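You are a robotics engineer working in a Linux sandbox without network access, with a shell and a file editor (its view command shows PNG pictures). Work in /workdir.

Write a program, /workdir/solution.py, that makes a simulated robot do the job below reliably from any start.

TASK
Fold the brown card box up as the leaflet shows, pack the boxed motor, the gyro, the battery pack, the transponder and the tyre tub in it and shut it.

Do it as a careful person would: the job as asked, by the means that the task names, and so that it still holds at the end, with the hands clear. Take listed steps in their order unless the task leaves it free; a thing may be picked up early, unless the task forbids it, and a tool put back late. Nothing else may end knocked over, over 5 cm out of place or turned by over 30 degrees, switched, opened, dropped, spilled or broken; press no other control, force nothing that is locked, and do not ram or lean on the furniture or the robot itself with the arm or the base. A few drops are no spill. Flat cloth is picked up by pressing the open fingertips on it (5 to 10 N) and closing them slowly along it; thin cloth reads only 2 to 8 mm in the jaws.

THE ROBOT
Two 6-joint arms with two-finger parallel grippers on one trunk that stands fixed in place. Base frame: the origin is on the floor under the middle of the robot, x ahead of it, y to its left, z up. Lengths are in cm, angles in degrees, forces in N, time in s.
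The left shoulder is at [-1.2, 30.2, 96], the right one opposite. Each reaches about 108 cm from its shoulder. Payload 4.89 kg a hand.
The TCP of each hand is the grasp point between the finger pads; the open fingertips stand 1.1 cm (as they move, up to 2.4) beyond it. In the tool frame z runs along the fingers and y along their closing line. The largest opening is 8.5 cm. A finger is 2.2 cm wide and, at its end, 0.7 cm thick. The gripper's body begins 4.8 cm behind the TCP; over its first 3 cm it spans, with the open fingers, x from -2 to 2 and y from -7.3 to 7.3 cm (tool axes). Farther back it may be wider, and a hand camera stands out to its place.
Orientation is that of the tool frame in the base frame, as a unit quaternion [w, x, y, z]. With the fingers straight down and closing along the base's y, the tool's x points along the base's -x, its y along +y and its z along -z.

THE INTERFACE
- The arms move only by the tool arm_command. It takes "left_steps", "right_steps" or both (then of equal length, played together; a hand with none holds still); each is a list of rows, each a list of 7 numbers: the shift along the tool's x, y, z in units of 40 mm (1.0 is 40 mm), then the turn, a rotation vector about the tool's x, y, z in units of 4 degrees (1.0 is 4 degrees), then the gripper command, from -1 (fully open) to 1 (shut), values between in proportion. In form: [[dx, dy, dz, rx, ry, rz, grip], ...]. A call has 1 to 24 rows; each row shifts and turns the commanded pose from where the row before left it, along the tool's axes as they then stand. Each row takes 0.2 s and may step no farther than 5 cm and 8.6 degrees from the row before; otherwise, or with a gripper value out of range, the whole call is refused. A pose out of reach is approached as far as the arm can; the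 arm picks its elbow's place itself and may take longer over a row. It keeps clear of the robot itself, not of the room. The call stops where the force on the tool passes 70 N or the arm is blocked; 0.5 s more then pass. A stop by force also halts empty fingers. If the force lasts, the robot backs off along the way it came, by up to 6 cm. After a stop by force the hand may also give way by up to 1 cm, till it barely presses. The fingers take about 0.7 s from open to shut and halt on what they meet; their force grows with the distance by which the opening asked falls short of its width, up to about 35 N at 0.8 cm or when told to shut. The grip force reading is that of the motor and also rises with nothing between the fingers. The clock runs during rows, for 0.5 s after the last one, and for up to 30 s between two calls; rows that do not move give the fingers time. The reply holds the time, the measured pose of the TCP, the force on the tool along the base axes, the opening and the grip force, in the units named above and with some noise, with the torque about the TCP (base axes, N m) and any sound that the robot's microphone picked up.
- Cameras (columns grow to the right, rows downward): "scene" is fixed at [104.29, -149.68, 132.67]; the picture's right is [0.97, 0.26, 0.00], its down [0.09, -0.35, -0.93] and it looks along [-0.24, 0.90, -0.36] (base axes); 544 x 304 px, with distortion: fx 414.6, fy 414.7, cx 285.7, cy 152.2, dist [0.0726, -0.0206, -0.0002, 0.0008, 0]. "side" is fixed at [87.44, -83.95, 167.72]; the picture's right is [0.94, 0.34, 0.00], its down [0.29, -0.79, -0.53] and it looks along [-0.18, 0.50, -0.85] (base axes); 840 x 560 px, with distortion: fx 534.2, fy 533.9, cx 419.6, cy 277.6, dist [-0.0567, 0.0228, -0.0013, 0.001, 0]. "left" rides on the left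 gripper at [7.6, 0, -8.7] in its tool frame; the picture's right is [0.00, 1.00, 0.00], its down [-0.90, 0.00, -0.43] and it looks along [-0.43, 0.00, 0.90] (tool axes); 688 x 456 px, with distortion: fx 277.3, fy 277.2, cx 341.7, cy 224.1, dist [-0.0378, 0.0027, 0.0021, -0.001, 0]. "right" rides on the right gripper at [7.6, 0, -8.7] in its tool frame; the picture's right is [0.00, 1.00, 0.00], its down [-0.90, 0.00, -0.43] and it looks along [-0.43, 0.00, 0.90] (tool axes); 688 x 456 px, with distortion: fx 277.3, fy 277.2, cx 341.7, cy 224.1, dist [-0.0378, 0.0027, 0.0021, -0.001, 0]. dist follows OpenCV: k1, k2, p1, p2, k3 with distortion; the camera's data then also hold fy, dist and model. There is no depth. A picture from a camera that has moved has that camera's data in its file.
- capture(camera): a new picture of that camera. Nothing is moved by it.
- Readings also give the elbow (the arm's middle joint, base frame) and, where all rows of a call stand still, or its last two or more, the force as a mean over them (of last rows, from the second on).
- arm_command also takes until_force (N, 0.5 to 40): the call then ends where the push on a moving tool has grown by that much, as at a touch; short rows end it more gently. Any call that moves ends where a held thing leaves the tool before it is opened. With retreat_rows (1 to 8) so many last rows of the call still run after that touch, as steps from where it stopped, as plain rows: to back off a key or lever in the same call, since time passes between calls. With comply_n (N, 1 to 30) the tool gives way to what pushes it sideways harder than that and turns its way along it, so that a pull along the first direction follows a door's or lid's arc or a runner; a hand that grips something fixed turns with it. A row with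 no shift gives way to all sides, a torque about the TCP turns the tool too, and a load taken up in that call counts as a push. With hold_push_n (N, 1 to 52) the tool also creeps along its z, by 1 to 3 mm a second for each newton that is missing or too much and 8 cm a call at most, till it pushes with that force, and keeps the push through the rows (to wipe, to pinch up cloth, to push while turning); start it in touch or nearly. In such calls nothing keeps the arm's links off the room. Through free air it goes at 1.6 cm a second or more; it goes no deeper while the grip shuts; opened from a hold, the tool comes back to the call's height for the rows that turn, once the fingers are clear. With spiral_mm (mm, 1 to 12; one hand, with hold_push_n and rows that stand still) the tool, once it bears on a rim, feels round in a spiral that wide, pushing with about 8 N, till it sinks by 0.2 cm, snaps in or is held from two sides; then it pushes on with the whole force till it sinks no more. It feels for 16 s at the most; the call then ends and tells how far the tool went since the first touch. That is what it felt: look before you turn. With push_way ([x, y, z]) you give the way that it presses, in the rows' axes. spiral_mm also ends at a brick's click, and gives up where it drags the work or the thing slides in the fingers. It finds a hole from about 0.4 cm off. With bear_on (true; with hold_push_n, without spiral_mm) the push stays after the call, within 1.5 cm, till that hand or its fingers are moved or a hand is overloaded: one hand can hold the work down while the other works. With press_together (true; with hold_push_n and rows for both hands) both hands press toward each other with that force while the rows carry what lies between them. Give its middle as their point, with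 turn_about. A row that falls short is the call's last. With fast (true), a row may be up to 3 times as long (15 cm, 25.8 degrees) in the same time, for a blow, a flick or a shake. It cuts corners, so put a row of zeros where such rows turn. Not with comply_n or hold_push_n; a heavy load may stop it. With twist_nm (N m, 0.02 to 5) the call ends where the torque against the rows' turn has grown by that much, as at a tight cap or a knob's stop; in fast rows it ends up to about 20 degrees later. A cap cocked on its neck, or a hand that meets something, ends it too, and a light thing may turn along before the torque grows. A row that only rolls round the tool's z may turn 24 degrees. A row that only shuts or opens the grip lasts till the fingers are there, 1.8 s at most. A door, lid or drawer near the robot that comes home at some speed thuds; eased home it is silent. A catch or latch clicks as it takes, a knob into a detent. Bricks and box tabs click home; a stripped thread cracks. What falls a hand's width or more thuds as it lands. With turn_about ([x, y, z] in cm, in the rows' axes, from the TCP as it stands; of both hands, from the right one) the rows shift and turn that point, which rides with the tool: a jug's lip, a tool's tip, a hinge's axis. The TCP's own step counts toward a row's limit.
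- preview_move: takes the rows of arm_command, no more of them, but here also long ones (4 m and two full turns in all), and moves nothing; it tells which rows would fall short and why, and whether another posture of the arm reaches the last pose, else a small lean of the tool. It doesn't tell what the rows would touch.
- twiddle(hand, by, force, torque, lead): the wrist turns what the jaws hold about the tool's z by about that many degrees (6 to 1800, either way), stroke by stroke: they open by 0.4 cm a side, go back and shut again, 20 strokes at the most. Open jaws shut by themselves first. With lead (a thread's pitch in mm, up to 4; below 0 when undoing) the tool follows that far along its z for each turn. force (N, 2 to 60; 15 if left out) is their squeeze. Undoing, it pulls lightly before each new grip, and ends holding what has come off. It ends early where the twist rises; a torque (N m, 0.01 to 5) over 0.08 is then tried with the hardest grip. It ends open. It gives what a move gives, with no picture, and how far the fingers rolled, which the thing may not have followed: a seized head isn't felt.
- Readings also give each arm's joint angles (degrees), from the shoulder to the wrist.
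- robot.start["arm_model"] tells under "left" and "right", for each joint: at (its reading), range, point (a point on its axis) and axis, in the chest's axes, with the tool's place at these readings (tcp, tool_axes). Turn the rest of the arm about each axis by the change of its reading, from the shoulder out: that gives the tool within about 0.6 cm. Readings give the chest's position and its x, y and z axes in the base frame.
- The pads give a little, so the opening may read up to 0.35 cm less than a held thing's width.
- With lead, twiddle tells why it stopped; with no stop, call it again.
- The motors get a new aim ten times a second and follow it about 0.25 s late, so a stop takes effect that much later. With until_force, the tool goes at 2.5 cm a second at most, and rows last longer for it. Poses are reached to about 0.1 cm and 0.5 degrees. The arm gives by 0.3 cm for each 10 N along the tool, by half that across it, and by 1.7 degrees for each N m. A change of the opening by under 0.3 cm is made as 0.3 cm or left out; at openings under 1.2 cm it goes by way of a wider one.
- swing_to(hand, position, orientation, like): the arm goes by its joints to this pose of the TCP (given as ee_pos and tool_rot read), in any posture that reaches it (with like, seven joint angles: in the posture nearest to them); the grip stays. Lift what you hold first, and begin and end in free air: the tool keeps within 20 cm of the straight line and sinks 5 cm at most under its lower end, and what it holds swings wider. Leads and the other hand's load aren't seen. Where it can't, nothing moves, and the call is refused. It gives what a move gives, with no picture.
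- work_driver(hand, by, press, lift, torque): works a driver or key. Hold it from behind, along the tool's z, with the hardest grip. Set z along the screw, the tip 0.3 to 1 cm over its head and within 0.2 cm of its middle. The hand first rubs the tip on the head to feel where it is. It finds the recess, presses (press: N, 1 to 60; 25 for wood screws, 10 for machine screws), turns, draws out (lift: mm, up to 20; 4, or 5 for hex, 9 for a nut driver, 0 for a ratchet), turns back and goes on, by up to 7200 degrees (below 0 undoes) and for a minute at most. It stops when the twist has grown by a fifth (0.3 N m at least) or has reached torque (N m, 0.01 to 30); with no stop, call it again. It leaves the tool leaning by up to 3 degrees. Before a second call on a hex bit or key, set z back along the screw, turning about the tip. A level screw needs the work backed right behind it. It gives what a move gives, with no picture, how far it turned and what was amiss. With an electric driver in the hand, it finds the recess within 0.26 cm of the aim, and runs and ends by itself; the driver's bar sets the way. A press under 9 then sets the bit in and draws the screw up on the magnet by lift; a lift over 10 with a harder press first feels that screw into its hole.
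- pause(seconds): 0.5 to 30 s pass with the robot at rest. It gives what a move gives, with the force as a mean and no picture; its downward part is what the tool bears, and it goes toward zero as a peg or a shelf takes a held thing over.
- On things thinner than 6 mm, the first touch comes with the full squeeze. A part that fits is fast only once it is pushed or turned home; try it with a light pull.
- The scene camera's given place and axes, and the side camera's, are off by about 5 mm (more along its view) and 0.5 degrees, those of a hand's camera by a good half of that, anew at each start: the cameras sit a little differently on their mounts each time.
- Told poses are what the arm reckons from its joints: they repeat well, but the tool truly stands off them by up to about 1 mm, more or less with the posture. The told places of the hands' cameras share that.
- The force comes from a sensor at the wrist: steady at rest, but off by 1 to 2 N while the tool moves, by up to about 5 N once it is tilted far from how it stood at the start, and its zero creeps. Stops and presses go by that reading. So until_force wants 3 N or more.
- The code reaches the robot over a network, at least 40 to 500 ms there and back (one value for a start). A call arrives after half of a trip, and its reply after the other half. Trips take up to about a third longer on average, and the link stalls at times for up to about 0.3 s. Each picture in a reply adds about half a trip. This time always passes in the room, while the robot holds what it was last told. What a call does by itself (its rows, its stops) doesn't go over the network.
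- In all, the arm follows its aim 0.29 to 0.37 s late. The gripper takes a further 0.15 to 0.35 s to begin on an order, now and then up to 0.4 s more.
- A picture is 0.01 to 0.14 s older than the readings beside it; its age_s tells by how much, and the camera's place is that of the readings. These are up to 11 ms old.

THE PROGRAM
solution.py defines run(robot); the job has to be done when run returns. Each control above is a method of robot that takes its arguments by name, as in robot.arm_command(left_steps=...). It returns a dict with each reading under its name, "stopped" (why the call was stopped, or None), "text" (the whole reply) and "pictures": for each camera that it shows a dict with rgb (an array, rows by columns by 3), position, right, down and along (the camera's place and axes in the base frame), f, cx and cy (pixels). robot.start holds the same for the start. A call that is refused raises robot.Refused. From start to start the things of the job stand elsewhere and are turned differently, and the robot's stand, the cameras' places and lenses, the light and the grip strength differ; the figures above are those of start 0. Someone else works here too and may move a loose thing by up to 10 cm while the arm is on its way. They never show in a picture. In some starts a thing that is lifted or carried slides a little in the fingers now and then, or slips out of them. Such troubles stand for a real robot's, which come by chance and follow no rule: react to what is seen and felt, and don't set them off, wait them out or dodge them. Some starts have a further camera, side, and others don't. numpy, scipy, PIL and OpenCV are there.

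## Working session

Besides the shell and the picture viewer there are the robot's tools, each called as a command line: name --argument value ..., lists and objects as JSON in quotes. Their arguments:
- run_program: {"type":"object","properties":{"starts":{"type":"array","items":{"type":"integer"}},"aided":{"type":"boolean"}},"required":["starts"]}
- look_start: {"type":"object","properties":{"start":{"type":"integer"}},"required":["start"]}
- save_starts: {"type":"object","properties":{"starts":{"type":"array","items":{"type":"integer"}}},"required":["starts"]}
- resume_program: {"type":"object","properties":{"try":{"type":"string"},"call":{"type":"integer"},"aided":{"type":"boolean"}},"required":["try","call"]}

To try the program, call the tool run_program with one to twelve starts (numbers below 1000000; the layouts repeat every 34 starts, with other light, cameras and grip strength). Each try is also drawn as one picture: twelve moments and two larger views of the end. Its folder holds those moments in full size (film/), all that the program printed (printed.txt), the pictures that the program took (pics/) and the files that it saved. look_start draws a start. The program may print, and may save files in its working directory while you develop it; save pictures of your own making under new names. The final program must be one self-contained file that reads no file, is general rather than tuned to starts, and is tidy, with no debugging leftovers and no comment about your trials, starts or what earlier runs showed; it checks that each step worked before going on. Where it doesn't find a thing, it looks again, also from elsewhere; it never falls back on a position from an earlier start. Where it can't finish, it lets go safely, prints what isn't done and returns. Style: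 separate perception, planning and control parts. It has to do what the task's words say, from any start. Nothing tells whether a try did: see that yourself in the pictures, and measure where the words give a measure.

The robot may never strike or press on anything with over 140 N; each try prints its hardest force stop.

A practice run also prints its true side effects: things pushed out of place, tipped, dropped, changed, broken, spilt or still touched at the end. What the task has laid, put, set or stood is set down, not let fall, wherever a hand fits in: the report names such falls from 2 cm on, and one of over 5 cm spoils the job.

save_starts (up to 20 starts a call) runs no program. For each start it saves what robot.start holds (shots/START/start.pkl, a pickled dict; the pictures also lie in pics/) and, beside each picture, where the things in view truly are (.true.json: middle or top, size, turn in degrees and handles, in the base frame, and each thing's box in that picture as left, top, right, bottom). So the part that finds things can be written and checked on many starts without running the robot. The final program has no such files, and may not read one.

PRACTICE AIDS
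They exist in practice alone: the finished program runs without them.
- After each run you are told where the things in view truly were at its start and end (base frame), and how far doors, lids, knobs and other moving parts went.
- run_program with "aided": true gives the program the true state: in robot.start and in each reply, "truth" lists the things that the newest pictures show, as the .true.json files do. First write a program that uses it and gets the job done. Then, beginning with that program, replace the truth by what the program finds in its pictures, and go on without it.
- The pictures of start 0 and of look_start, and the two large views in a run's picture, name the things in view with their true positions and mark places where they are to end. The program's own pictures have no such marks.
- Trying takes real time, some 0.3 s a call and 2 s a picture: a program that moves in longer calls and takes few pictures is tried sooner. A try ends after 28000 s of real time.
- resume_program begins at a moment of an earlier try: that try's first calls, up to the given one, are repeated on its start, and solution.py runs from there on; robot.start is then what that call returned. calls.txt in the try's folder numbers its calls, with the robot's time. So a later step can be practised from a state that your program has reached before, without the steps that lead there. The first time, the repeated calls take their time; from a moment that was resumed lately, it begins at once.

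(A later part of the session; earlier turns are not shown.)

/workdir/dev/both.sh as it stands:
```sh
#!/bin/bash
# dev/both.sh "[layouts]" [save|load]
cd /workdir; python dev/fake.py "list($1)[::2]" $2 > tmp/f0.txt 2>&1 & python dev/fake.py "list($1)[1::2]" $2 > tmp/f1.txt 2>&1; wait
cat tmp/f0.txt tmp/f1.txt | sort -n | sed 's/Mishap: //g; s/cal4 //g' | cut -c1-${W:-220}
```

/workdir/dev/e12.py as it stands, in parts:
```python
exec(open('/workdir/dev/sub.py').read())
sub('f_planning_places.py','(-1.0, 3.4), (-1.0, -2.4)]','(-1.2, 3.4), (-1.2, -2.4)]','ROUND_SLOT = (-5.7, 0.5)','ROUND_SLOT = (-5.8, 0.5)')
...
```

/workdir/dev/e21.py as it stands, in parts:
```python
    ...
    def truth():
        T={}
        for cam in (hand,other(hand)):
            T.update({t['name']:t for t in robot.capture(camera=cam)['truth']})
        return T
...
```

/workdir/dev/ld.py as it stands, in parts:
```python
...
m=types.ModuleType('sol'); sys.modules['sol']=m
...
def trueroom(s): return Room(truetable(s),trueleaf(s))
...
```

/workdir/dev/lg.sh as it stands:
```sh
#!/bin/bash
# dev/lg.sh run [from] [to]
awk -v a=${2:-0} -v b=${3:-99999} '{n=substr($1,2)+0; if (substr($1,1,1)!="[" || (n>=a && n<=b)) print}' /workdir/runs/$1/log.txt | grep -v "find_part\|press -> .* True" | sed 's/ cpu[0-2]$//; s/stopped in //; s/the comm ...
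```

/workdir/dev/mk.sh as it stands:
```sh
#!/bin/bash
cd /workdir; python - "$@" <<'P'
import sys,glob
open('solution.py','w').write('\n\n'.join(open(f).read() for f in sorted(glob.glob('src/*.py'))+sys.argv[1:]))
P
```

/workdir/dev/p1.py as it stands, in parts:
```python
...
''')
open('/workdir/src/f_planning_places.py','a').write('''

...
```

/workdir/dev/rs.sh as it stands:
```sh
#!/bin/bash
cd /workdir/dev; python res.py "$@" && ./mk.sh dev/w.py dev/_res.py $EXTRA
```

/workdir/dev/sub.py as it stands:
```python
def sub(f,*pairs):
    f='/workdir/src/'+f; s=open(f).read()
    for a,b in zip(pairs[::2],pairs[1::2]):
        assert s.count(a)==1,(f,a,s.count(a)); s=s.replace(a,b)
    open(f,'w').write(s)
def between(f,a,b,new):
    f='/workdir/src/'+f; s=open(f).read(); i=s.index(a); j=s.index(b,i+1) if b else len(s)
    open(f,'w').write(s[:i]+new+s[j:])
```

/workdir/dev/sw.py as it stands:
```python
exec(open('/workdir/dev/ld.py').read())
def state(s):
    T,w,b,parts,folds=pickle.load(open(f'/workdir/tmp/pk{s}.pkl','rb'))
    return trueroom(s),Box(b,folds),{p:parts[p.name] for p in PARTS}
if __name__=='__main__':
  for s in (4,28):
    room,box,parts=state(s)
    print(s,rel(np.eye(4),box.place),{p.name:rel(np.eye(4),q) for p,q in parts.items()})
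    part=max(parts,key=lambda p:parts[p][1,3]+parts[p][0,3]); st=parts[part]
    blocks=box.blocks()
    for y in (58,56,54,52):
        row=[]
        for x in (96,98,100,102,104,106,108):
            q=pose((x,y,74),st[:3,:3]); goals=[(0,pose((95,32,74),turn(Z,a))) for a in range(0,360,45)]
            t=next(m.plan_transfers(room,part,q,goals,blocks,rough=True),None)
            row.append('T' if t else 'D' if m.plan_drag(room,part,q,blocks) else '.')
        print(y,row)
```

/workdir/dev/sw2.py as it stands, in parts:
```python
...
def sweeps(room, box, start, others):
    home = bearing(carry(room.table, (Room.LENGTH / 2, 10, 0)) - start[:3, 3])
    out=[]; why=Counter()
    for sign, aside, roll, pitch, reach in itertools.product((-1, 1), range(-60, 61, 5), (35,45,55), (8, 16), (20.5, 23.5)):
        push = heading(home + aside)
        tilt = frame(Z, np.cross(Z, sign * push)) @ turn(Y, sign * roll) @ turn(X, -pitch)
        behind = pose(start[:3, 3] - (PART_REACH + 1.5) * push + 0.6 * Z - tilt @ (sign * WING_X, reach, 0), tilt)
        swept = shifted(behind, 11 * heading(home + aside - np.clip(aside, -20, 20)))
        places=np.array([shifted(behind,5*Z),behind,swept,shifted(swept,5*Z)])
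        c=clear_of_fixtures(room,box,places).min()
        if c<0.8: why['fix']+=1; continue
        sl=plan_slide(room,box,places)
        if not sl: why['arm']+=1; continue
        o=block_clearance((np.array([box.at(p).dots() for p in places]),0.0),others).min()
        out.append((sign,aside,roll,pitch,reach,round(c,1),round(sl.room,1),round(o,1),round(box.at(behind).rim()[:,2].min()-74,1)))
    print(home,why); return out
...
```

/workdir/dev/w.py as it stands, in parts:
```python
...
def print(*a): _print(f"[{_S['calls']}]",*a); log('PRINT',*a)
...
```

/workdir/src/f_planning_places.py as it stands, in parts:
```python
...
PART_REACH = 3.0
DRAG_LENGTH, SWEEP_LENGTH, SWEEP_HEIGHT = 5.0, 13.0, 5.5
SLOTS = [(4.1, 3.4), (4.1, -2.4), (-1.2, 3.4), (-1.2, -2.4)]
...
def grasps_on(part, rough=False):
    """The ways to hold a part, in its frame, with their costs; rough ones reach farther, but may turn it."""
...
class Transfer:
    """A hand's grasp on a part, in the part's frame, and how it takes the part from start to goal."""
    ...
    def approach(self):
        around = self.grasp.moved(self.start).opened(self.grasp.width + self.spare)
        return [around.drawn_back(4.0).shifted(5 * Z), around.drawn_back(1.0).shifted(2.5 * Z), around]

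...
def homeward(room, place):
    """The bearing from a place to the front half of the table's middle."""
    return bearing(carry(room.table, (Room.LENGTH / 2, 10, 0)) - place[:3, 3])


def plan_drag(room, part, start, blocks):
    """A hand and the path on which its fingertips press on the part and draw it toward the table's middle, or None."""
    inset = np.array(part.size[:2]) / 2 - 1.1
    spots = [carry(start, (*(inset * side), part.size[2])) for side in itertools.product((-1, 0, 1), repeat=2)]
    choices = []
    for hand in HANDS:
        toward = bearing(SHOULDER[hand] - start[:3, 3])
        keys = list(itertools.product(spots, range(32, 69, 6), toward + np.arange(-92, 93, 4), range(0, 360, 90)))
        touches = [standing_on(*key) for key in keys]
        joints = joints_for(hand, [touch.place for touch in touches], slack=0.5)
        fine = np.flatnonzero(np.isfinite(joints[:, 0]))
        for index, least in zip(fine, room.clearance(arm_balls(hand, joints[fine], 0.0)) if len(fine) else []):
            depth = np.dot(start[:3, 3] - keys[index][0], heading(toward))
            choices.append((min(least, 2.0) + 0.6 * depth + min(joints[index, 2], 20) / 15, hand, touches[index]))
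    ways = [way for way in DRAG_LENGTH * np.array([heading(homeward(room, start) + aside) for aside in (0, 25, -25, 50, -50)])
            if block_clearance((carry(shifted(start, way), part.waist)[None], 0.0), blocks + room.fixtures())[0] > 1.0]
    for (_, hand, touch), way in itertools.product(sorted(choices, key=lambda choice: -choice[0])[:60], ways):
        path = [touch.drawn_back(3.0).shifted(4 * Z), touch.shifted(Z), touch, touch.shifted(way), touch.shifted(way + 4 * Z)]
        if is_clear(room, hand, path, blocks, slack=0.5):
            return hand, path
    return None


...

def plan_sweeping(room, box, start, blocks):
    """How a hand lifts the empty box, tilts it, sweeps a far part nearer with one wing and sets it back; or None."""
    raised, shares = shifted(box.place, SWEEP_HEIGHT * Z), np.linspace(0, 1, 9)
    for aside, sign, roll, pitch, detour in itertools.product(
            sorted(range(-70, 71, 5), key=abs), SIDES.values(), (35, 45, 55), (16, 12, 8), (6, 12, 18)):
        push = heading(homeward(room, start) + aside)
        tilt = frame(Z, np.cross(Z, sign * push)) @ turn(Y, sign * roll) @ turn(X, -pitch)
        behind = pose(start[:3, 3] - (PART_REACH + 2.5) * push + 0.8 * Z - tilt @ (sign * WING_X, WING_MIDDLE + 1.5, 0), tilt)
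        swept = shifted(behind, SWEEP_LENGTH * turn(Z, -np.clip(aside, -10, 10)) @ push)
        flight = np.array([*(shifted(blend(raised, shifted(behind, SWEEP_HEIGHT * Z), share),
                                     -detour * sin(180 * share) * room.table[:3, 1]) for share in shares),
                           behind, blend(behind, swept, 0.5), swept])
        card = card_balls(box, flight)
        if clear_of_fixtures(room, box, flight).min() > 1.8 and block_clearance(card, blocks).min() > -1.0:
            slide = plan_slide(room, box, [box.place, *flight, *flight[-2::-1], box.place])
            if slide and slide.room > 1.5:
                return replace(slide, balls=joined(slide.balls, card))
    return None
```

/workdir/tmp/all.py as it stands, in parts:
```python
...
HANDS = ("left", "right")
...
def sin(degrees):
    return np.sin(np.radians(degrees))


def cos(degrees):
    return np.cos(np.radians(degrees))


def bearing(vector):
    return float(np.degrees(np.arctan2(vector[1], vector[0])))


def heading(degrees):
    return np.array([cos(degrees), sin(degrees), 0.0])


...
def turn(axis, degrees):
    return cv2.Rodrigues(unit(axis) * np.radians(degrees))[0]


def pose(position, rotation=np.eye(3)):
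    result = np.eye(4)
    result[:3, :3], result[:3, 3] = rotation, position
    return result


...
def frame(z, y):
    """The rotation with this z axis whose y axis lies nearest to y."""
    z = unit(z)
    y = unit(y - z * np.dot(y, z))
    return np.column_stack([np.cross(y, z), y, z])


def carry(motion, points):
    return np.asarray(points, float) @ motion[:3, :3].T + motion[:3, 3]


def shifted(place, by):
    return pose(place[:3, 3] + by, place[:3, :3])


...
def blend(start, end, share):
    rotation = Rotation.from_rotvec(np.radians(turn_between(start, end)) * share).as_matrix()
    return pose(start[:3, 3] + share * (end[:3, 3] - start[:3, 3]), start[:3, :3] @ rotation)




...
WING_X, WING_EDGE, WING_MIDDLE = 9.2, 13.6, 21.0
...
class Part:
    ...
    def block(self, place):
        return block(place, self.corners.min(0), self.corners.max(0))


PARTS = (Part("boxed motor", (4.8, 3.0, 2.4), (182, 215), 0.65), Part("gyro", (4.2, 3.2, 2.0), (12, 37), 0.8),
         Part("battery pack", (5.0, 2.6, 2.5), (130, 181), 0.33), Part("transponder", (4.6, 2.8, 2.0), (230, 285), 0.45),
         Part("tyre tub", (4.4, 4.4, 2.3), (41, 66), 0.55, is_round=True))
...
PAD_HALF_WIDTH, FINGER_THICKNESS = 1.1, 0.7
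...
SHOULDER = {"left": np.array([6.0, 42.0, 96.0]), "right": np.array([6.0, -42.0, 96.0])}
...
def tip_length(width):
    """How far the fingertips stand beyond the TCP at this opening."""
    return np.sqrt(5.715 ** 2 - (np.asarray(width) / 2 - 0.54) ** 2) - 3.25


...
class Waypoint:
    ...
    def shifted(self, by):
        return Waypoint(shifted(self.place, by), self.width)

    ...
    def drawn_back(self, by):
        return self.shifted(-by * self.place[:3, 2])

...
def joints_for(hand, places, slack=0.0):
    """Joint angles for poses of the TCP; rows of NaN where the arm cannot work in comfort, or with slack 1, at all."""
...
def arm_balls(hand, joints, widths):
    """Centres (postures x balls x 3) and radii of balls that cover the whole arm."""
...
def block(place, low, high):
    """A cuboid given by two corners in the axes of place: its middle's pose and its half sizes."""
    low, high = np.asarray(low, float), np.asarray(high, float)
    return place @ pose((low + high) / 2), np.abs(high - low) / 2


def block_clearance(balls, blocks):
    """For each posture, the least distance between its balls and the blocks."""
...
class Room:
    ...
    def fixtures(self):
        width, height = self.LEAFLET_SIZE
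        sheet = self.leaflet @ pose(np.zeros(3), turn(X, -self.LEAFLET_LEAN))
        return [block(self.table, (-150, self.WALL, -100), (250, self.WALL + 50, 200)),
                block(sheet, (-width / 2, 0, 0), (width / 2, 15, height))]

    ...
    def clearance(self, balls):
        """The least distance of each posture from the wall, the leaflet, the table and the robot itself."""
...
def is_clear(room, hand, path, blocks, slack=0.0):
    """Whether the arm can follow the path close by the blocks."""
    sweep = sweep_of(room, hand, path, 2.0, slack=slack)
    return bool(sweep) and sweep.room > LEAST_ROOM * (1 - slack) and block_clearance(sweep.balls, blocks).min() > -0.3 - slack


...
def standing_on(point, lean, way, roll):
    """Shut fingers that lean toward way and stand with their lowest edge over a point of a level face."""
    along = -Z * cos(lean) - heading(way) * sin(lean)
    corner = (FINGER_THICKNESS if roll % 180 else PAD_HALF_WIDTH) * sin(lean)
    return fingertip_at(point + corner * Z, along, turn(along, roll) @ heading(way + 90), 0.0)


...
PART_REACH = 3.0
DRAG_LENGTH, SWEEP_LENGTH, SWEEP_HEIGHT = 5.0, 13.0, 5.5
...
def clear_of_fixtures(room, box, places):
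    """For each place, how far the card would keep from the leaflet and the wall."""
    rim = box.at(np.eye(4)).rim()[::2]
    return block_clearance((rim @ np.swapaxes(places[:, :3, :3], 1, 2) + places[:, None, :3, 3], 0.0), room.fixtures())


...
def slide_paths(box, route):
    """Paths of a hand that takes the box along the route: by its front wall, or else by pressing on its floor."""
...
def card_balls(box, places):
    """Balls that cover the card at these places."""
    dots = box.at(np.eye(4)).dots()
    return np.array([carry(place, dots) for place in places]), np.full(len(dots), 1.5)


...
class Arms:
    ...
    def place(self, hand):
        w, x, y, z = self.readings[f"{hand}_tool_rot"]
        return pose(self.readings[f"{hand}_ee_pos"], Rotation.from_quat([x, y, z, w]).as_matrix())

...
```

```bash
cd /workdir; cat > dev/_e.py <<'EOF'
exec(open('/workdir/dev/sub.py').read())
s=open('/workdir/src/f_planning_places.py').read()
a,b=s.index('def plan_drag('),s.index('def plan_sweeping(')
s=s[:a]+'''def can_take(room, part, place):
    """Whether a hand could get its fingers round the part, if it lay alone."""
    takes = (Transfer(part, hand, grasp, 1.4, place, place) for _, grasp in grasps_on(part, rough=True) for hand in HANDS)
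    return any(is_clear(room, take.hand, take.approach(), []) for take in takes)


def touches_on(room, hand, point):
    """The poses in which the hand best presses on a far point with the edge of its shut fingers, with their costs."""
    ways = bearing(SHOULDER[hand] - point) + np.arange(-92, 93, 4)
    touches = [standing_on(point - (FINGER_THICKNESS if roll % 180 else PAD_HALF_WIDTH) * cos(lean) * heading(way), lean, way, roll)
               for lean, way, roll in itertools.product(range(32, 69, 6), ways, range(0, 360, 90))]
    joints = joints_for(hand, [touch.place for touch in touches], slack=0.5)
    fine = np.flatnonzero(np.isfinite(joints[:, 0]))
    rooms = room.clearance(arm_balls(hand, joints[fine], 0.0)) if len(fine) else []
    choices = [(-min(least, 2.0) - min(joints[index, 2], 20) / 15, touches[index]) for index, least in zip(fine, rooms) if least > 0]
    return sorted(choices, key=lambda choice: choice[0])[:6]


def plan_drag(room, part, start, blocks):
    """A hand and the path on which its fingertips press on the part and draw it nearer without tipping it, or None."""
    half, ways, choices = np.array(part.size[:2]) / 2, [], []
    for aside in range(-90, 91, 15):
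        way = heading(homeward(room, start) + aside)
        end = shifted(start, DRAG_LENGTH * way)
        if block_clearance((carry(end, part.waist)[None], 0.0), blocks + room.fixtures())[0] > 1.0:
            ways.append((-1.5 * (can_take(room, part, end) + cos(aside)), way))
    for hand, side in itertools.product(HANDS, itertools.product((-1, 0, 1), repeat=2)):
        spot = (half - 0.7) * side / (np.hypot(*side) if part.is_round and any(side) else 1)
        touches = touches_on(room, hand, carry(start, (*spot, part.size[2])))
        for (cost, touch), (more, way) in itertools.product(touches, ways):
            tipping = np.max(np.abs(spot + TABLE_FRICTION * part.size[2] * (way @ start[:3, :2])) - half)
            choices.append((cost + more + 3 * max(tipping, -0.7), hand, touch, DRAG_LENGTH * way))
    for _, hand, touch, way in sorted(choices, key=lambda choice: choice[0]):
        path = [touch.drawn_back(3.0).shifted(4 * Z), touch.shifted(Z), touch, touch.shifted(way), touch.shifted(way + 4 * Z)]
        if is_clear(room, hand, path, blocks, slack=0.5):
            return hand, path
    return None


def is_in_reach(room, part, place):
    """Whether a hand could take the part or draw it nearer, if it lay alone."""
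    return can_take(room, part, place) or bool(plan_drag(room, part, place, []))


'''+s[b:]
s=s.replace("DRAG_LENGTH, SWEEP_LENGTH","TABLE_FRICTION = 0.5\nDRAG_LENGTH, SWEEP_LENGTH").replace("np.clip(aside, -10, 10)","np.clip(aside, -20, 20)")
open('/workdir/src/f_planning_places.py','w').write(s)
EOF
python dev/_e.py; cat > tmp/d1.py <<'EOF'
exec(open('/workdir/dev/sw.py').read().split("if __name__")[0])
def show(room,part,st,blocks=[]):
    t0=time.time(); r=m.plan_drag(room,part,st,blocks)
    if not r: print(part.name,st[:2,3],'none',m.can_take(room,part,st),round(time.time()-t0,1)); return
    h,path=r
    t=path[2]; tip=carry(t.place,(0,0,tip_length(0))); way=(path[3].place-t.place)[:3,3]
    cs=[tip+a*t.place[:3,0]*1.1 for a in (1,-1)]+[tip+a*t.place[:3,1]*.7 for a in (1,-1)]; c=carry(np.linalg.inv(st),min(cs,key=lambda p:p[2]))
    tp=np.max(np.abs(c[:2]+.5*part.size[2]*(way/5@st[:3,:2]))-np.array(part.size[:2])/2)
    print(part.name,st[:2,3],round(bearing(st[:3,0])),'take',m.can_take(room,part,st),'contact',c,'tip',round(tp,2),'way',way[:2],'endtake',m.can_take(room,part,shifted(st,way)),joints_for(h,[t.place],1)[0,2].round(),round(time.time()-t0,1))
room,box,parts=state(4)
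part=PARTS[2]
for (u,v,a) in ((76.9,39.8,133),(75.4,34.9,137),(75.6,36.2,146),(76.7,37.7,170),(78,37,90),(78,37,45)):
    show(room,part,room.table@pose((u,v,0),turn(Z,a)))
for s in (4,11,26,28):
    t=truth(s); room=trueroom(s); print(s)
    for p in PARTS:
        st=pose([*t[p.name]['centre'][:2],74],turn(Z,t[p.name]['yaw']))
        if st[0,3]>95 and st[1,3]>45: show(room,p,st)
EOF
python tmp/d1.py; grep -h "draw_near" runs/08[0-7]_start{11,26}/log.txt | cut -c1-150
```

```text
battery pack [96.9 54.8] 133 take False contact [ 0.  -0.6  2.5] tip -1.1 way [ 0.26 -4.99] endtake True 19.0 3.2
battery pack [95.4 49.9] 137 take False contact [-0.  -0.6  2.5] tip -0.68 way [-2.54 -4.31] endtake True 44.0 2.6
battery pack [95.6 51.2] 146 take False contact [ 0.  -0.6  2.5] tip -0.65 way [-2.45 -4.36] endtake True 21.0 3.5
battery pack [96.7 52.7] 170 take False contact [-1.8 -0.6  2.5] tip -0.72 way [-2.42 -4.38] endtake True 31.0 3.8
battery pack [98. 52.] 90 take True contact [ 0.  -0.6  2.5] tip -1.0 way [-3.6  -3.47] endtake True 25.0 5.1
battery pack [98. 52.] 45 take True contact [ 0.  -0.6  2.5] tip -0.72 way [-3.6  -3.47] endtake True 33.0 5.0
4
battery pack [108.6  56.4] none False 9.6
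11
gyro [102.4  51.8] 118 take False contact [-0. -0.  2.] tip -0.71 way [-2.9  -4.08] endtake True 21.0 7.2
26
gyro [101.4  54.7] 35 take True contact [0. 0. 2.] tip -1.1 way [-3.93 -3.09] endtake True 29.0 6.5
battery pack [98.6 62.8] -40 take False contact [ 1.8 -0.6  2.5] tip 0.2 way [ 0.34 -4.99] endtake False 20.0 6.4
28
gyro [107.4  55.2] none False 7.1
[454 1240s] draw_near ======== gyro (82.8,36.5,118)
[481 1319s] draw_near -> True (79.3,33.7,112) gyro err [-0.1   0.11] 7 cpu10
[481 1319s] draw_near ======== gyro (79.3,33.7,112)
[503 1376s] draw_near -> True (77.5,32.3,123) gyro err [-0.25 -0.08] -1 cpu10
[429 1131s] draw_near ======== battery pack (78.2,42.3,-36)
[451 1187s] draw_near -> True (77.5,41.5,-30) battery pack err [-0.34 -0.04] 2 cpu6
[451 1187s] draw_near ======== battery pack (77.5,41.5,-30)
[474 1245s] draw_near -> True (76.8,39.8,-6) battery pack err [0.3  1.59] -22 cpu10
[474 1245s] draw_near ======== battery pack (76.8,39.8,-6)
[490 1275s] draw_near -> True (75.6,34.9,-12) battery pack err [-0.36  0.05] 0 cpu3
```

```bash
cd /workdir; cat > dev/_e.py <<'EOF'
exec(open('/workdir/dev/sub.py').read())
sub('f_planning_places.py','''def plan_drag(room, part, start, blocks):
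    """A hand and the path on which its fingertips press on the part and draw it nearer without tipping it, or None."""''',
'''def plan_drag(room, part, start, blocks, most_tipping=np.inf):
    """A hand and the path on which its fingertips press on the part and draw it nearer, or None.

    The part tips if the push of the fingers meets the table outside its foot; tipping is by how much it does.
    """''','''            choices.append((cost + more + 3 * max(tipping, -0.7), hand, touch, DRAG_LENGTH * way))''',
'''            if tipping < most_tipping:
                choices.append((cost + more + 3 * max(tipping, -0.7), hand, touch, DRAG_LENGTH * way))''',
'''    """Whether a hand could take the part or draw it nearer, if it lay alone."""
    return can_take(room, part, place) or bool(plan_drag(room, part, place, []))''',
'''    """Whether a hand could take the part or draw it nearer without tipping it, if it lay alone."""
    return can_take(room, part, place) or bool(plan_drag(room, part, place, [], most_tipping=-0.4))''')
EOF
python dev/_e.py; ls tmp/pk*.pkl | tr '\n' ' '; cat > tmp/d4.py <<'EOF'
exec(open('/workdir/dev/sw.py').read().split("if __name__")[0])
for s in (4,28,26,11):
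    room,box,parts=state(s)
    for part,st in parts.items():
      if not m.is_in_reach(room,part,st) or (s==11 and part.name=='gyro'):
        t=time.time(); sl=m.plan_sweeping(room,box,st,[p.block(q) for p,q in parts.items() if p!=part])
        print(s,part.name,sl and (sl.hand,sl.room,(sl.path[13].place-sl.path[11].place)[:3,3]),time.time()-t)
EOF
python tmp/d4.py
```

```text
tmp/pk0.pkl tmp/pk1.pkl tmp/pk10.pkl tmp/pk11.pkl tmp/pk12.pkl tmp/pk13.pkl tmp/pk14.pkl tmp/pk15.pkl tmp/pk16.pkl tmp/pk17.pkl tmp/pk18.pkl tmp/pk19.pkl tmp/pk2.pkl tmp/pk20.pkl tmp/pk21.pkl tmp/pk22.pkl tmp/pk23.pkl tmp/pk24.pkl tmp/pk25.pkl tmp/pk27.pkl tmp/pk28.pkl tmp/pk29.pkl tmp/pk3.pkl tmp/pk30.pkl tmp/pk31.pkl tmp/pk32.pkl tmp/pk33.pkl tmp/pk4.pkl tmp/pk5.pkl tmp/pk6.pkl tmp/pk7.pkl tmp/pk8.pkl tmp/pk9.pkl 4 battery pack ('left', np.float64(2.3872967835342775), array([-12.28,  -4.26,   0.  ])) 2.0890915393829346
28 gyro ('left', np.float64(2.9323827905394806), array([-11.88,  -5.27,   0.  ])) 1.8283460140228271Traceback (most recent call last):
  File "/workdir/tmp/d4.py", line 3, in <module>
    room,box,parts=state(s)
                   ~~~~~^^^
  File "<string>", line 3, in state
FileNotFoundError: [Errno 2] No such file or directory: '/workdir/tmp/pk26.pkl'
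```

```bash
cd /workdir; cat dev/fake.py; (time dev/both.sh "[26,28,4,11]" save) 2>&1 | tail -20
```

```text
import sys,pickle,time,os; os.environ.setdefault('OMP_NUM_THREADS','1'); os.environ.setdefault('OPENBLAS_NUM_THREADS','1')
exec(open('/workdir/dev/ld.py').read())
class Fake:
    class Refused(Exception): pass
    def __init__(s,start):
        s.start=pickle.load(open(f'/workdir/shots/{start}/start.pkl','rb')); s.t=0; s.calls=0; s.pics=0; s.room=trueroom(start); t=truth(start)
        s.T={h:pose(s.start[h+'_ee_pos'],Rotation.from_quat(np.roll(s.start[h+'_tool_rot'],-1)).as_matrix()) for h in HANDS}
        s.w={h:8.5 for h in HANDS}; P=lambda n:pose([*t[n]['centre'][:2],74],turn(Z,t[n]['yaw']))
        s.box=P('brown card box'); s.parts={p:P(p.name) for p in PARTS}; s.held={}; s.extra={h:np.zeros(3) for h in HANDS}; s.thick=0; s.sliding=None; s.log=[]
    def tip(s,h): return carry(s.T[h],tip_length(s.w[h])*Z)
    def rep(s,stopped=None):
        r=dict(stopped=stopped,text='',clock=s.t)
        for h,T in s.T.items():
            q=joints_for(h,[T],slack=1.5)[0]; assert not np.isnan(q).any(),(h,T)
            r.update({h+'_ee_pos':T[:3,3].copy(),h+'_tool_rot':np.roll(Rotation.from_matrix(T[:3,:3]).as_quat(),1),h+'_width':s.held[h][2] if h in s.held else s.w[h],
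              h+'_force':[0,0,0],h+'_joint angles':[*q[:2],0,*q[2:]],h+'_grasp_force':0})
        return r
    def arm_command(s,left_steps=None,right_steps=None,until_force=None,**kw):
        s.calls+=1
        for h,rows in(('left',left_steps),('right',right_steps)):
            if not rows: continue
            assert len(rows)<=24
            for r in rows:
                r=np.array(r); assert np.linalg.norm(r[:3])*4<=5 and np.linalg.norm(r[3:6])*4<=8.6,r
                if until_force==4 and r is not None and s.held.get(h,[0])[0] and (s.T[h]@s.held[h][1])[2,3]<74.2: break
                s.T[h]=s.T[h]@pose(r[:3]*4,Rotation.from_rotvec(np.radians(r[3:6]*4)).as_matrix()); s.w[h]=(1-r[6])*4.25
                if h in s.held and s.w[h]>.5:
                    p,M,_=s.held.pop(h)
                    if p: Q=s.T[h]@M; s.parts[p]=pose([*Q[:2,3],74],turn(Z,bearing(Q[:3,0])))
                elif h not in s.held and s.w[h]<.1:
                    for p,Q in s.parts.items():
                        if np.linalg.norm(s.tip(h)-Q[:3,3]-Z)<2.2: s.held[h]=(p,np.linalg.inv(s.T[h])@Q,3.)
                    b=carry(np.linalg.inv(s.box),s.tip(h))
                    if np.linalg.norm(b[:2]-(0,-7.3))<.9 and b[2]<3.2: s.held[h]=(None,None,.93)
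            n=len(rows)
        s.t+=.2*n+.8
        return s.rep("force" if until_force and until_force<6 else None)
    def capture(s,camera): s.pics+=1; return dict(text='',pictures={camera:None})
def fake_run(start,mode=""):
    f=Fake(start); saved=dict(m.__dict__); J=m.Job; H=m.Hands; keep=(J.slide,J.carry_out,J.take_up,H.lift_edge,m.Arms.press); log=f.log
    class Pic:
        def __init__(s,c,*a): s.camera=c
    m.Picture=Pic; m.find_room=lambda p:f.room; m.find_leaflet=lambda *a:f.room.leaflet
    m.find_box=lambda p,r,last=None:(last.at(f.box) if last else Box(f.box)) if p else None; m.track_box=lambda p,r,b:b.at(f.box); m.has_moved=lambda *a:False; m.calibrate=lambda p,r,b,mo:(log.append(f'cal{len(p)}') or b,True)
    m.find_part=lambda p,r,b,part,*a:f.parts[part] if p else None; m.fold_state=lambda p,r,b,n,o:{k:b.folds[k] for k in o[0]}
    m.usual_warmths=lambda *a:{}; H.lift_edge=lambda s,h,c,place,*a:(place,True); m.Arms.press=lambda *a,**k:True
    def slide(s,sl):
        a,b=sl.path[1].place,sl.path[-2].place; M=b@np.linalg.inv(a); old=f.box
        new=M@f.box if s.box.is_locked else pose(f.box[:3,3]+.74*(b-a)[:3,3],turn(Z,.38*bearing(M[:3,0]))@f.box[:3,:3])
        def fb(p,r,last=None): f.box=new; return last.at(new) if p else None
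        m.find_box=fb; keep[0](s,sl); r=rel(f.room.table,new); log.append(f'S{sl.hand[0]}{r[0]:.0f},{r[1]:.0f},{wrapped(r[2]-90):.0f}')
    def move_part(s,t):
        into_box=t.goal[2,3]>74.1
        r=rel(f.room.table,t.goal); lean=np.degrees(np.arccos(-t.grasp.place[2,2]))
        log.append(f"{t.part.name[:3]}{t.hand[0].upper()}{lean:.0f}h{t.height:.0f}"+('@%.0f,%.0f,%.0f'%tuple(rel(f.box,t.goal)*(1,1,1/90)) if into_box else f'>{r[0]:.0f},{r[1]:.0f}')); keep[1](s,t)
    dr=H.drag
    def drag(s,h,path,force,step):
        dr(s,h,path,force,step)
        if force==DRAG_FORCE:
            p=min(f.parts,key=lambda p:np.linalg.norm(f.parts[p][:3,3]-path[0].place[:3,3])); f.parts[p]=shifted(f.parts[p],.7*(path[-1].place-path[0].place)[:3,3])
            log.append(f"D{p.name[:3]}{h[0]}{np.degrees(np.arccos(-path[0].place[2,2])):.0f}>%.0f,%.0f"%tuple(rel(f.room.table,f.parts[p])[:2]))
    H.drag=drag
    def take_up(s,st):
        t=keep[2](s,st); log.append(t.hand[0]+'%.0f'%(np.degrees(np.arccos(min(1,-t.hold.place[2,2])))/10)); return t
    J.slide,J.carry_out,J.take_up=slide,move_part,take_up
    m.print=lambda t:log.append('['+t[:90]+']') if 'folded, p' not in t else log.append('OK')
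    t=time.time(); pn,ini,si=J.pack_next,J.__init__,J.settle_in; fn=f'/workdir/tmp/pk{start}.pkl'
    if mode=='save':
        def pack_next(s):
            pickle.dump((f.T,f.w,f.box,{p.name:q for p,q in f.parts.items()},s.box.folds),open(fn,'wb')); raise SystemExit
        J.pack_next=pack_next
    if mode=='load':
        f.T,f.w,f.box,parts,folds=pickle.load(open(fn,'rb')); f.parts={p:parts[p.name] for p in PARTS}; f.start.update(f.rep())
        def init(s,r): ini(s,r); s.box=Box(f.box,folds); s.loose=dict(f.parts); s.steps=list(m.CLOSING)
        J.__init__=init; J.settle_in=lambda s:None
    try: m.run(f)
    except SystemExit: pass
    finally:
        J.pack_next,J.__init__,J.settle_in=pn,ini,si; log[:]=[x for i,x in enumerate(log) if x not in log[max(0,i-2):i] or len(x)<4]
        H.drag=dr; J.slide,J.carry_out,J.take_up,H.lift_edge,m.Arms.press=keep; m.__dict__.update(saved)
        print(start,' '.join(log),f'| sim {f.t:.0f} calls {f.calls} pics {f.pics} cpu {time.time()-t:.0f}',flush=True)
if __name__=='__main__':
    for a in eval(sys.argv[1]): fake_run(a,*sys.argv[2:])
4 tyrR0h5>7,31 Sl42,14,22 Sr39,12,24 Sr38,12,24 r3 l4 r0 l0 r0 l0 l3 l3 r3 r4 r4 Sl38,12,24 Sl52,14,29 | sim 1030 calls 344 pics 60 cpu 86
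11 tyrR0h5>7,31 Sl42,14,22 Sr39,12,24 Sr38,12,24 r3 l4 r0 l0 r0 l0 l3 l3 r3 r4 r4 Sl52,13,29 | sim 779 calls 246 pics 49 cpu 49
26 Sl54,15,9 Sl54,14,9 l4 Sl53,9,9 Sl52,8,9 l4 l4 l0 r0 l2 l3 tyrR0h5>9,23 Sl45,12,26 Sl43,13,28 l3 r3 r4 r4 Sl42,15,33 | sim 813 calls 263 pics 55 cpu 111
28 traR0h5>9,29 tyrR0h5>7,21 Sl43,15,14 Sl39,14,23 Sr38,14,25 r3 l4 r0 Sr40,10,16 Sl40,9,15 l0 r0 l0 l3 l4 r3 r4 r4 Sl40,9,15 Sl42,13,20 | sim 1049 calls 362 pics 66 cpu 80

real	3m17.408s
user	5m15.209s
sys	0m6.952s
```

```bash
cd /workdir; sed -i 's/for s in (4,28,26,11)/for s in (26,11)/' tmp/d4.py; python tmp/d4.py; cat > tmp/d5.py <<'EOF'
exec(open('/workdir/dev/sw.py').read().split("if __name__")[0])
from sol import *
for s in (26,):
    room,box,parts=state(s)
    part=PARTS[2]; start=parts[part]; blocks=[p.block(q) for p,q in parts.items() if p!=part]
    raised, shares = shifted(box.place, SWEEP_HEIGHT * Z), np.linspace(0, 1, 9)
    for aside, sign, roll, pitch, detour in itertools.product(range(-70,71,20), (-1,1), (45,), (12,), (12,)):
        push = heading(homeward(room, start) + aside)
        tilt = frame(Z, np.cross(Z, sign * push)) @ turn(Y, sign * roll) @ turn(X, -pitch)
        behind = pose(start[:3, 3] - (PART_REACH + 2.5) * push + 0.8 * Z - tilt @ (sign * WING_X, WING_MIDDLE + 1.5, 0), tilt)
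        swept = shifted(behind, SWEEP_LENGTH * turn(Z, -np.clip(aside, -20, 20)) @ push)
        flight = np.array([*(shifted(blend(raised, shifted(behind, SWEEP_HEIGHT * Z), share),
                                     -detour * sin(180 * share) * room.table[:3, 1]) for share in shares),
                           behind, blend(behind, swept, 0.5), swept])
        c=clear_of_fixtures(room, box, flight); o=block_clearance(card_balls(box, flight), blocks)
        r=[]
        for path in slide_paths(box,flight):
            q=joints_for('left',[p.place for p in path]); bad=np.isnan(q[:,0]); q[bad]=0
            cl=room.clearance(arm_balls('left',q,3.)); cl[bad]=99
            r.append((np.flatnonzero(bad).tolist(),round(cl.min(),1),int(cl.argmin())))
        print(s,aside,sign,'fix',round(c.min(),1),c.argmin(),'parts',round(o.min(),1),o.argmin(),*r)
EOF
python tmp/d5.py
```

```text
26 battery pack None 4.518089771270752
11 gyro None 3.4367401599884033
26 -70 -1 fix 0.0 6 parts -1.5 9 ([7], np.float64(-0.6), 9) ([], np.float64(-0.6), 9)
26 -70 1 fix 0.0 5 parts -1.0 9 ([7, 8, 9, 10], np.float64(-5.0), 11) ([7, 8, 9, 10], np.float64(-5.0), 11)
26 -50 -1 fix 0.0 6 parts -1.3 9 ([8, 9, 10, 11], np.float64(8.6), 0) ([], np.float64(3.4), 9)
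26 -50 1 fix 0.0 4 parts -0.5 10 ([8, 9], np.float64(-4.6), 6) ([8, 9], np.float64(-4.6), 6)
26 -30 -1 fix 0.0 6 parts -1.5 10 ([], np.float64(5.8), 9) ([], np.float64(5.8), 9)
26 -30 1 fix 0.0 4 parts -0.9 10 ([], np.float64(-4.6), 7) ([], np.float64(-4.6), 7)
26 -10 -1 fix 0.0 6 parts -1.5 10 ([6, 7, 8, 9, 10, 11], np.float64(8.6), 0) ([6, 7, 8, 9, 10, 11], np.float64(8.6), 0)
26 -10 1 fix 0.0 5 parts -0.6 11 ([], np.float64(-4.6), 7) ([7, 8, 9, 10, 11], np.float64(-3.9), 6)
26 10 -1 fix 0.0 6 parts -0.7 11 ([5, 6, 7, 8, 9, 10, 11], np.float64(8.6), 0) ([5, 6, 7, 8, 9, 10, 11], np.float64(8.6), 0)
26 10 1 fix 0.0 5 parts 1.0 11 ([], np.float64(-4.3), 8) ([5, 6], np.float64(-4.3), 8)
26 30 -1 fix 0.0 6 parts -1.4 11 ([4, 5, 6, 7, 8, 9, 10, 11], np.float64(8.6), 0) ([4, 5, 6, 7, 8, 9, 10, 11], np.float64(8.6), 0)
26 30 1 fix 0.0 6 parts 1.4 11 ([], np.float64(-4.1), 9) ([4], np.float64(-4.1), 9)
26 50 -1 fix 0.0 6 parts -1.5 11 ([4, 5, 6, 7, 8, 9, 10, 11], np.float64(8.6), 0) ([4, 5, 6, 7, 8, 9, 10, 11], np.float64(8.6), 0)
26 50 1 fix 0.0 7 parts 0.0 11 ([], np.float64(-1.7), 9) ([3], np.float64(-1.7), 9)
26 70 -1 fix 0.0 6 parts -1.5 11 ([4, 5, 6, 7, 8, 9, 10, 11], np.float64(8.6), 0) ([4, 5, 6, 7, 8, 9, 10, 11], np.float64(8.6), 0)
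26 70 1 fix 0.0 4 parts -0.8 11 ([6], np.float64(3.2), 9) ([], np.float64(3.2), 9)
```

```bash
cd /workdir; dev/rs.sh 084_start26 429 11 "(0,0,0)" 11; grep -n "draw_near\|carry_out ===" runs/084_start26/log.txt | cut -c1-150
```

```text
36:[65 194s] carry_out ======== tyre tub right lean 0 h5.0 (15.0,16.4,42) > (7.0,25.0,42) {}
163:[379 1002s] carry_out ======== transponder right lean 30 h8.5 (12.5,35.1,91) > (35.8,16.0,27) {}
171:[393 1041s] carry_out ======== boxed motor left lean 30 h8.5 (83.6,5.5,50) > (38.2,11.3,27) {}
179:[406 1074s] carry_out ======== gyro left lean 56 h5.0 (81.1,34.3,36) > (61.0,13.0,36) {}
186:[418 1107s] carry_out ======== gyro left lean 0 h8.5 (61.7,12.8,38) > (40.9,18.6,27) {}
194:[429 1131s] draw_near ======== battery pack (78.2,42.3,-36)
201:[451 1187s] draw_near -> True (77.5,41.5,-30) battery pack err [-0.34 -0.04] 2 cpu6
202:[451 1187s] draw_near ======== battery pack (77.5,41.5,-30)
210:[474 1245s] draw_near -> True (76.8,39.8,-6) battery pack err [0.3  1.59] -22 cpu10
211:[474 1245s] draw_near ======== battery pack (76.8,39.8,-6)
217:[490 1275s] draw_near -> True (75.6,34.9,-12) battery pack err [-0.36  0.05] 0 cpu3
218:[491 1280s] carry_out ======== battery pack left lean 44 h8.5 (75.6,34.9,-12) > (59.0,21.0,-12) {}
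225:[502 1309s] carry_out ======== battery pack left lean 0 h8.5 (59.1,21.2,-8) > (43.3,13.9,27) {}
235:[520 1355s] carry_out ======== tyre tub right lean 15 h8.5 (7.1,25.1,42) > (42.8,8.5,57) {}
```

resume_program --try "084_start26" --call 429 --aided true

```text
start 26: the program ran to its end; ended at 1298 s after 64 calls; force stops 0; side effects: none; picture: runs/090_start26/film.png
truly, at the start (base frame, cm): brown card box middle [73.4, 38.1, 74.1], turned 99.0 degrees; boxed motor middle [103.8, 25.7, 75.2], turned -127.0 degrees; brown card box inside top [73.2, 38.1, 74.3], turned 99.0 degrees; gyro middle [101.4, 54.7, 75.0], turned 35.0 degrees; battery pack middle [98.6, 62.8, 75.2], turned -40.0 degrees; transponder middle [32.6, 55.5, 75.0], turned 93.0 degrees; tyre tub middle [35.3, 36.9, 75.1], turned 73.0 degrees; brown card box right lid wing middle [52.1, 45.9, 74.1], turned to 0.0 degrees (shut 90.0, open 0.0); brown card box left lid wing middle [55.7, 24.0, 74.1], turned to 0.0 degrees (shut 90.0, open 0.0); brown card box lid flap middle [45.4, 33.5, 74.1], turned to 0.0 degrees (shut 90.0, open 0.0); brown card box left back ear middle [65.6, 24.5, 74.1], turned to 0.0 degrees (shut 90.0, open 0.0); brown card box lid middle [54.2, 35.0, 74.1], turned to 0.0 degrees (shut 90.0, open 0.0); brown card box right back ear middle [61.7, 48.6, 74.1], turned to 0.0 degrees (shut 90.0, open 0.0); card box leaflet middle [70.0, 62.0, 88.5], turned 0.0 degrees; brown card box back wall middle [63.6, 36.5, 74.1], turned to -0.0 degrees (shut 90.0, open 0.0); brown card box left side middle [75.4, 26.1, 74.1], turned to 0.0 degrees (shut 90.0, open 0.0)
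truly, at the end (base frame, cm): brown card box middle [60.8, 34.3, 74.1], turned 117.0 degrees; boxed motor middle [58.4, 31.6, 75.5], turned -152.0 degrees; brown card box inside top [60.7, 34.2, 74.3], turned 117.0 degrees; gyro middle [61.1, 38.9, 75.3], turned 27.0 degrees; battery pack middle [63.4, 34.2, 75.5], turned 27.0 degrees; transponder middle [55.9, 36.2, 75.3], turned 27.0 degrees; tyre tub middle [63.1, 29.0, 75.4], turned 86.0 degrees; brown card box left side middle [65.2, 25.6, 76.7], turned to 89.9 degrees (shut 90.0, open 0.0); brown card box wall top middle [67.2, 37.5, 79.3], turned to 84.4 degrees (shut 90.0, open 0.0); brown card box left back ear middle [57.7, 25.1, 76.7], turned to 93.0 degrees (shut 90.0, open 0.0); brown card box left front ear middle [70.2, 31.4, 76.7], turned to 89.6 degrees (shut 90.0, open 0.0); brown card box inner wall middle [66.8, 37.3, 76.8], turned to 94.8 degrees (shut 90.0, open 0.0); brown card box front wall middle [67.5, 37.6, 76.7], turned to 89.5 degrees (shut 90.0, open 0.0); brown card box back wall middle [51.9, 29.8, 74.1], turned to 0.0 degrees (shut 90.0, open 0.0); brown card box right back ear middle [51.5, 37.2, 76.7], turned to 91.7 degrees (shut 90.0, open 0.0); brown card box right front ear middle [64.1, 43.5, 76.7], turned to 89.6 degrees (shut 90.0, open 0.0)
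truly, parts that move: brown card box right lid wing turns from 90 (shut) to 0 (open) degrees: 0 at the start, 0 to 165.7 on the way, 95.5 at the end; brown card box left lid wing turns from 90 (shut) to 0 (open) degrees: 0 at the start, -0.6 to 165.8 on the way, 95.2 at the end; brown card box lid flap turns from 90 (shut) to 0 (open) degrees: 0 at the start, 0 to 94.3 on the way, 55.2 at the end; brown card box left back ear turns from 90 (shut) to 0 (open) degrees: 0 at the start, -39.2 to 164.6 on the way, 93 at the end; brown card box lid turns from 90 (shut) to 0 (open) degrees: 0 at the start, -0.2 to 0.2 on the way, -0 at the end; brown card box right back ear turns from 90 (shut) to 0 (open) degrees: 0 at the start, -41.4 to 162.1 on the way, 91.7 at the end; brown card box back wall turns from 90 (shut) to 0 (open) degrees: -0 at the start, -0.2 to 0.2 on the way, 0 at the end; brown card box left side turns from 90 (shut) to 0 (open) degrees: 0 at the start, 0 to 147.4 on the way, 89.9 at the end
```

```bash
cd /workdir; W=170 dev/lg.sh 090_start26 | grep -v "grip\|STOP row"; dev/mk.sh dev/w.py
```

```text
[429 0s] plan_place -> 2 steps (40.8,14.3,117) cpu4
[429 0s] draw_near ======== battery pack (78.6,42.8,-40)
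[441 1165s] draw_near -> True (78.8,41.4,-36) battery pack err [-0.21  0.36] 3 cpu5
[441 1165s] draw_near ======== battery pack (78.8,41.4,-36)
[452 1187s] draw_near -> True (77.6,36.6,-33) battery pack err [-0.17  0.26] -0 cpu4
[455 1202s] carry_out ======== battery pack left lean 44 h8.5 (77.6,36.6,-33) > (59.0,21.0,-33) {}
[465 1226s] carry_out -> battery pack err [0.1 0.5] 10
[466 1231s] carry_out ======== battery pack left lean 0 h8.5 (59.3,21.1,-23) > (43.5,14.3,27) {}
[476 1256s] check_place -> left boxerr [0. 0.] 0.0
[477 1256s] carry_out -> battery pack err [-0.08 -0.12] 0
[480 1269s] carry_out ======== tyre tub right lean 15 h8.5 (7.2,25.5,73) > (43.0,8.9,87) {}
[491 1295s] check_place -> right boxerr [0. 0.] 0.0
[492 1295s] carry_out -> tyre tub err [0.11 0.09] -1
```

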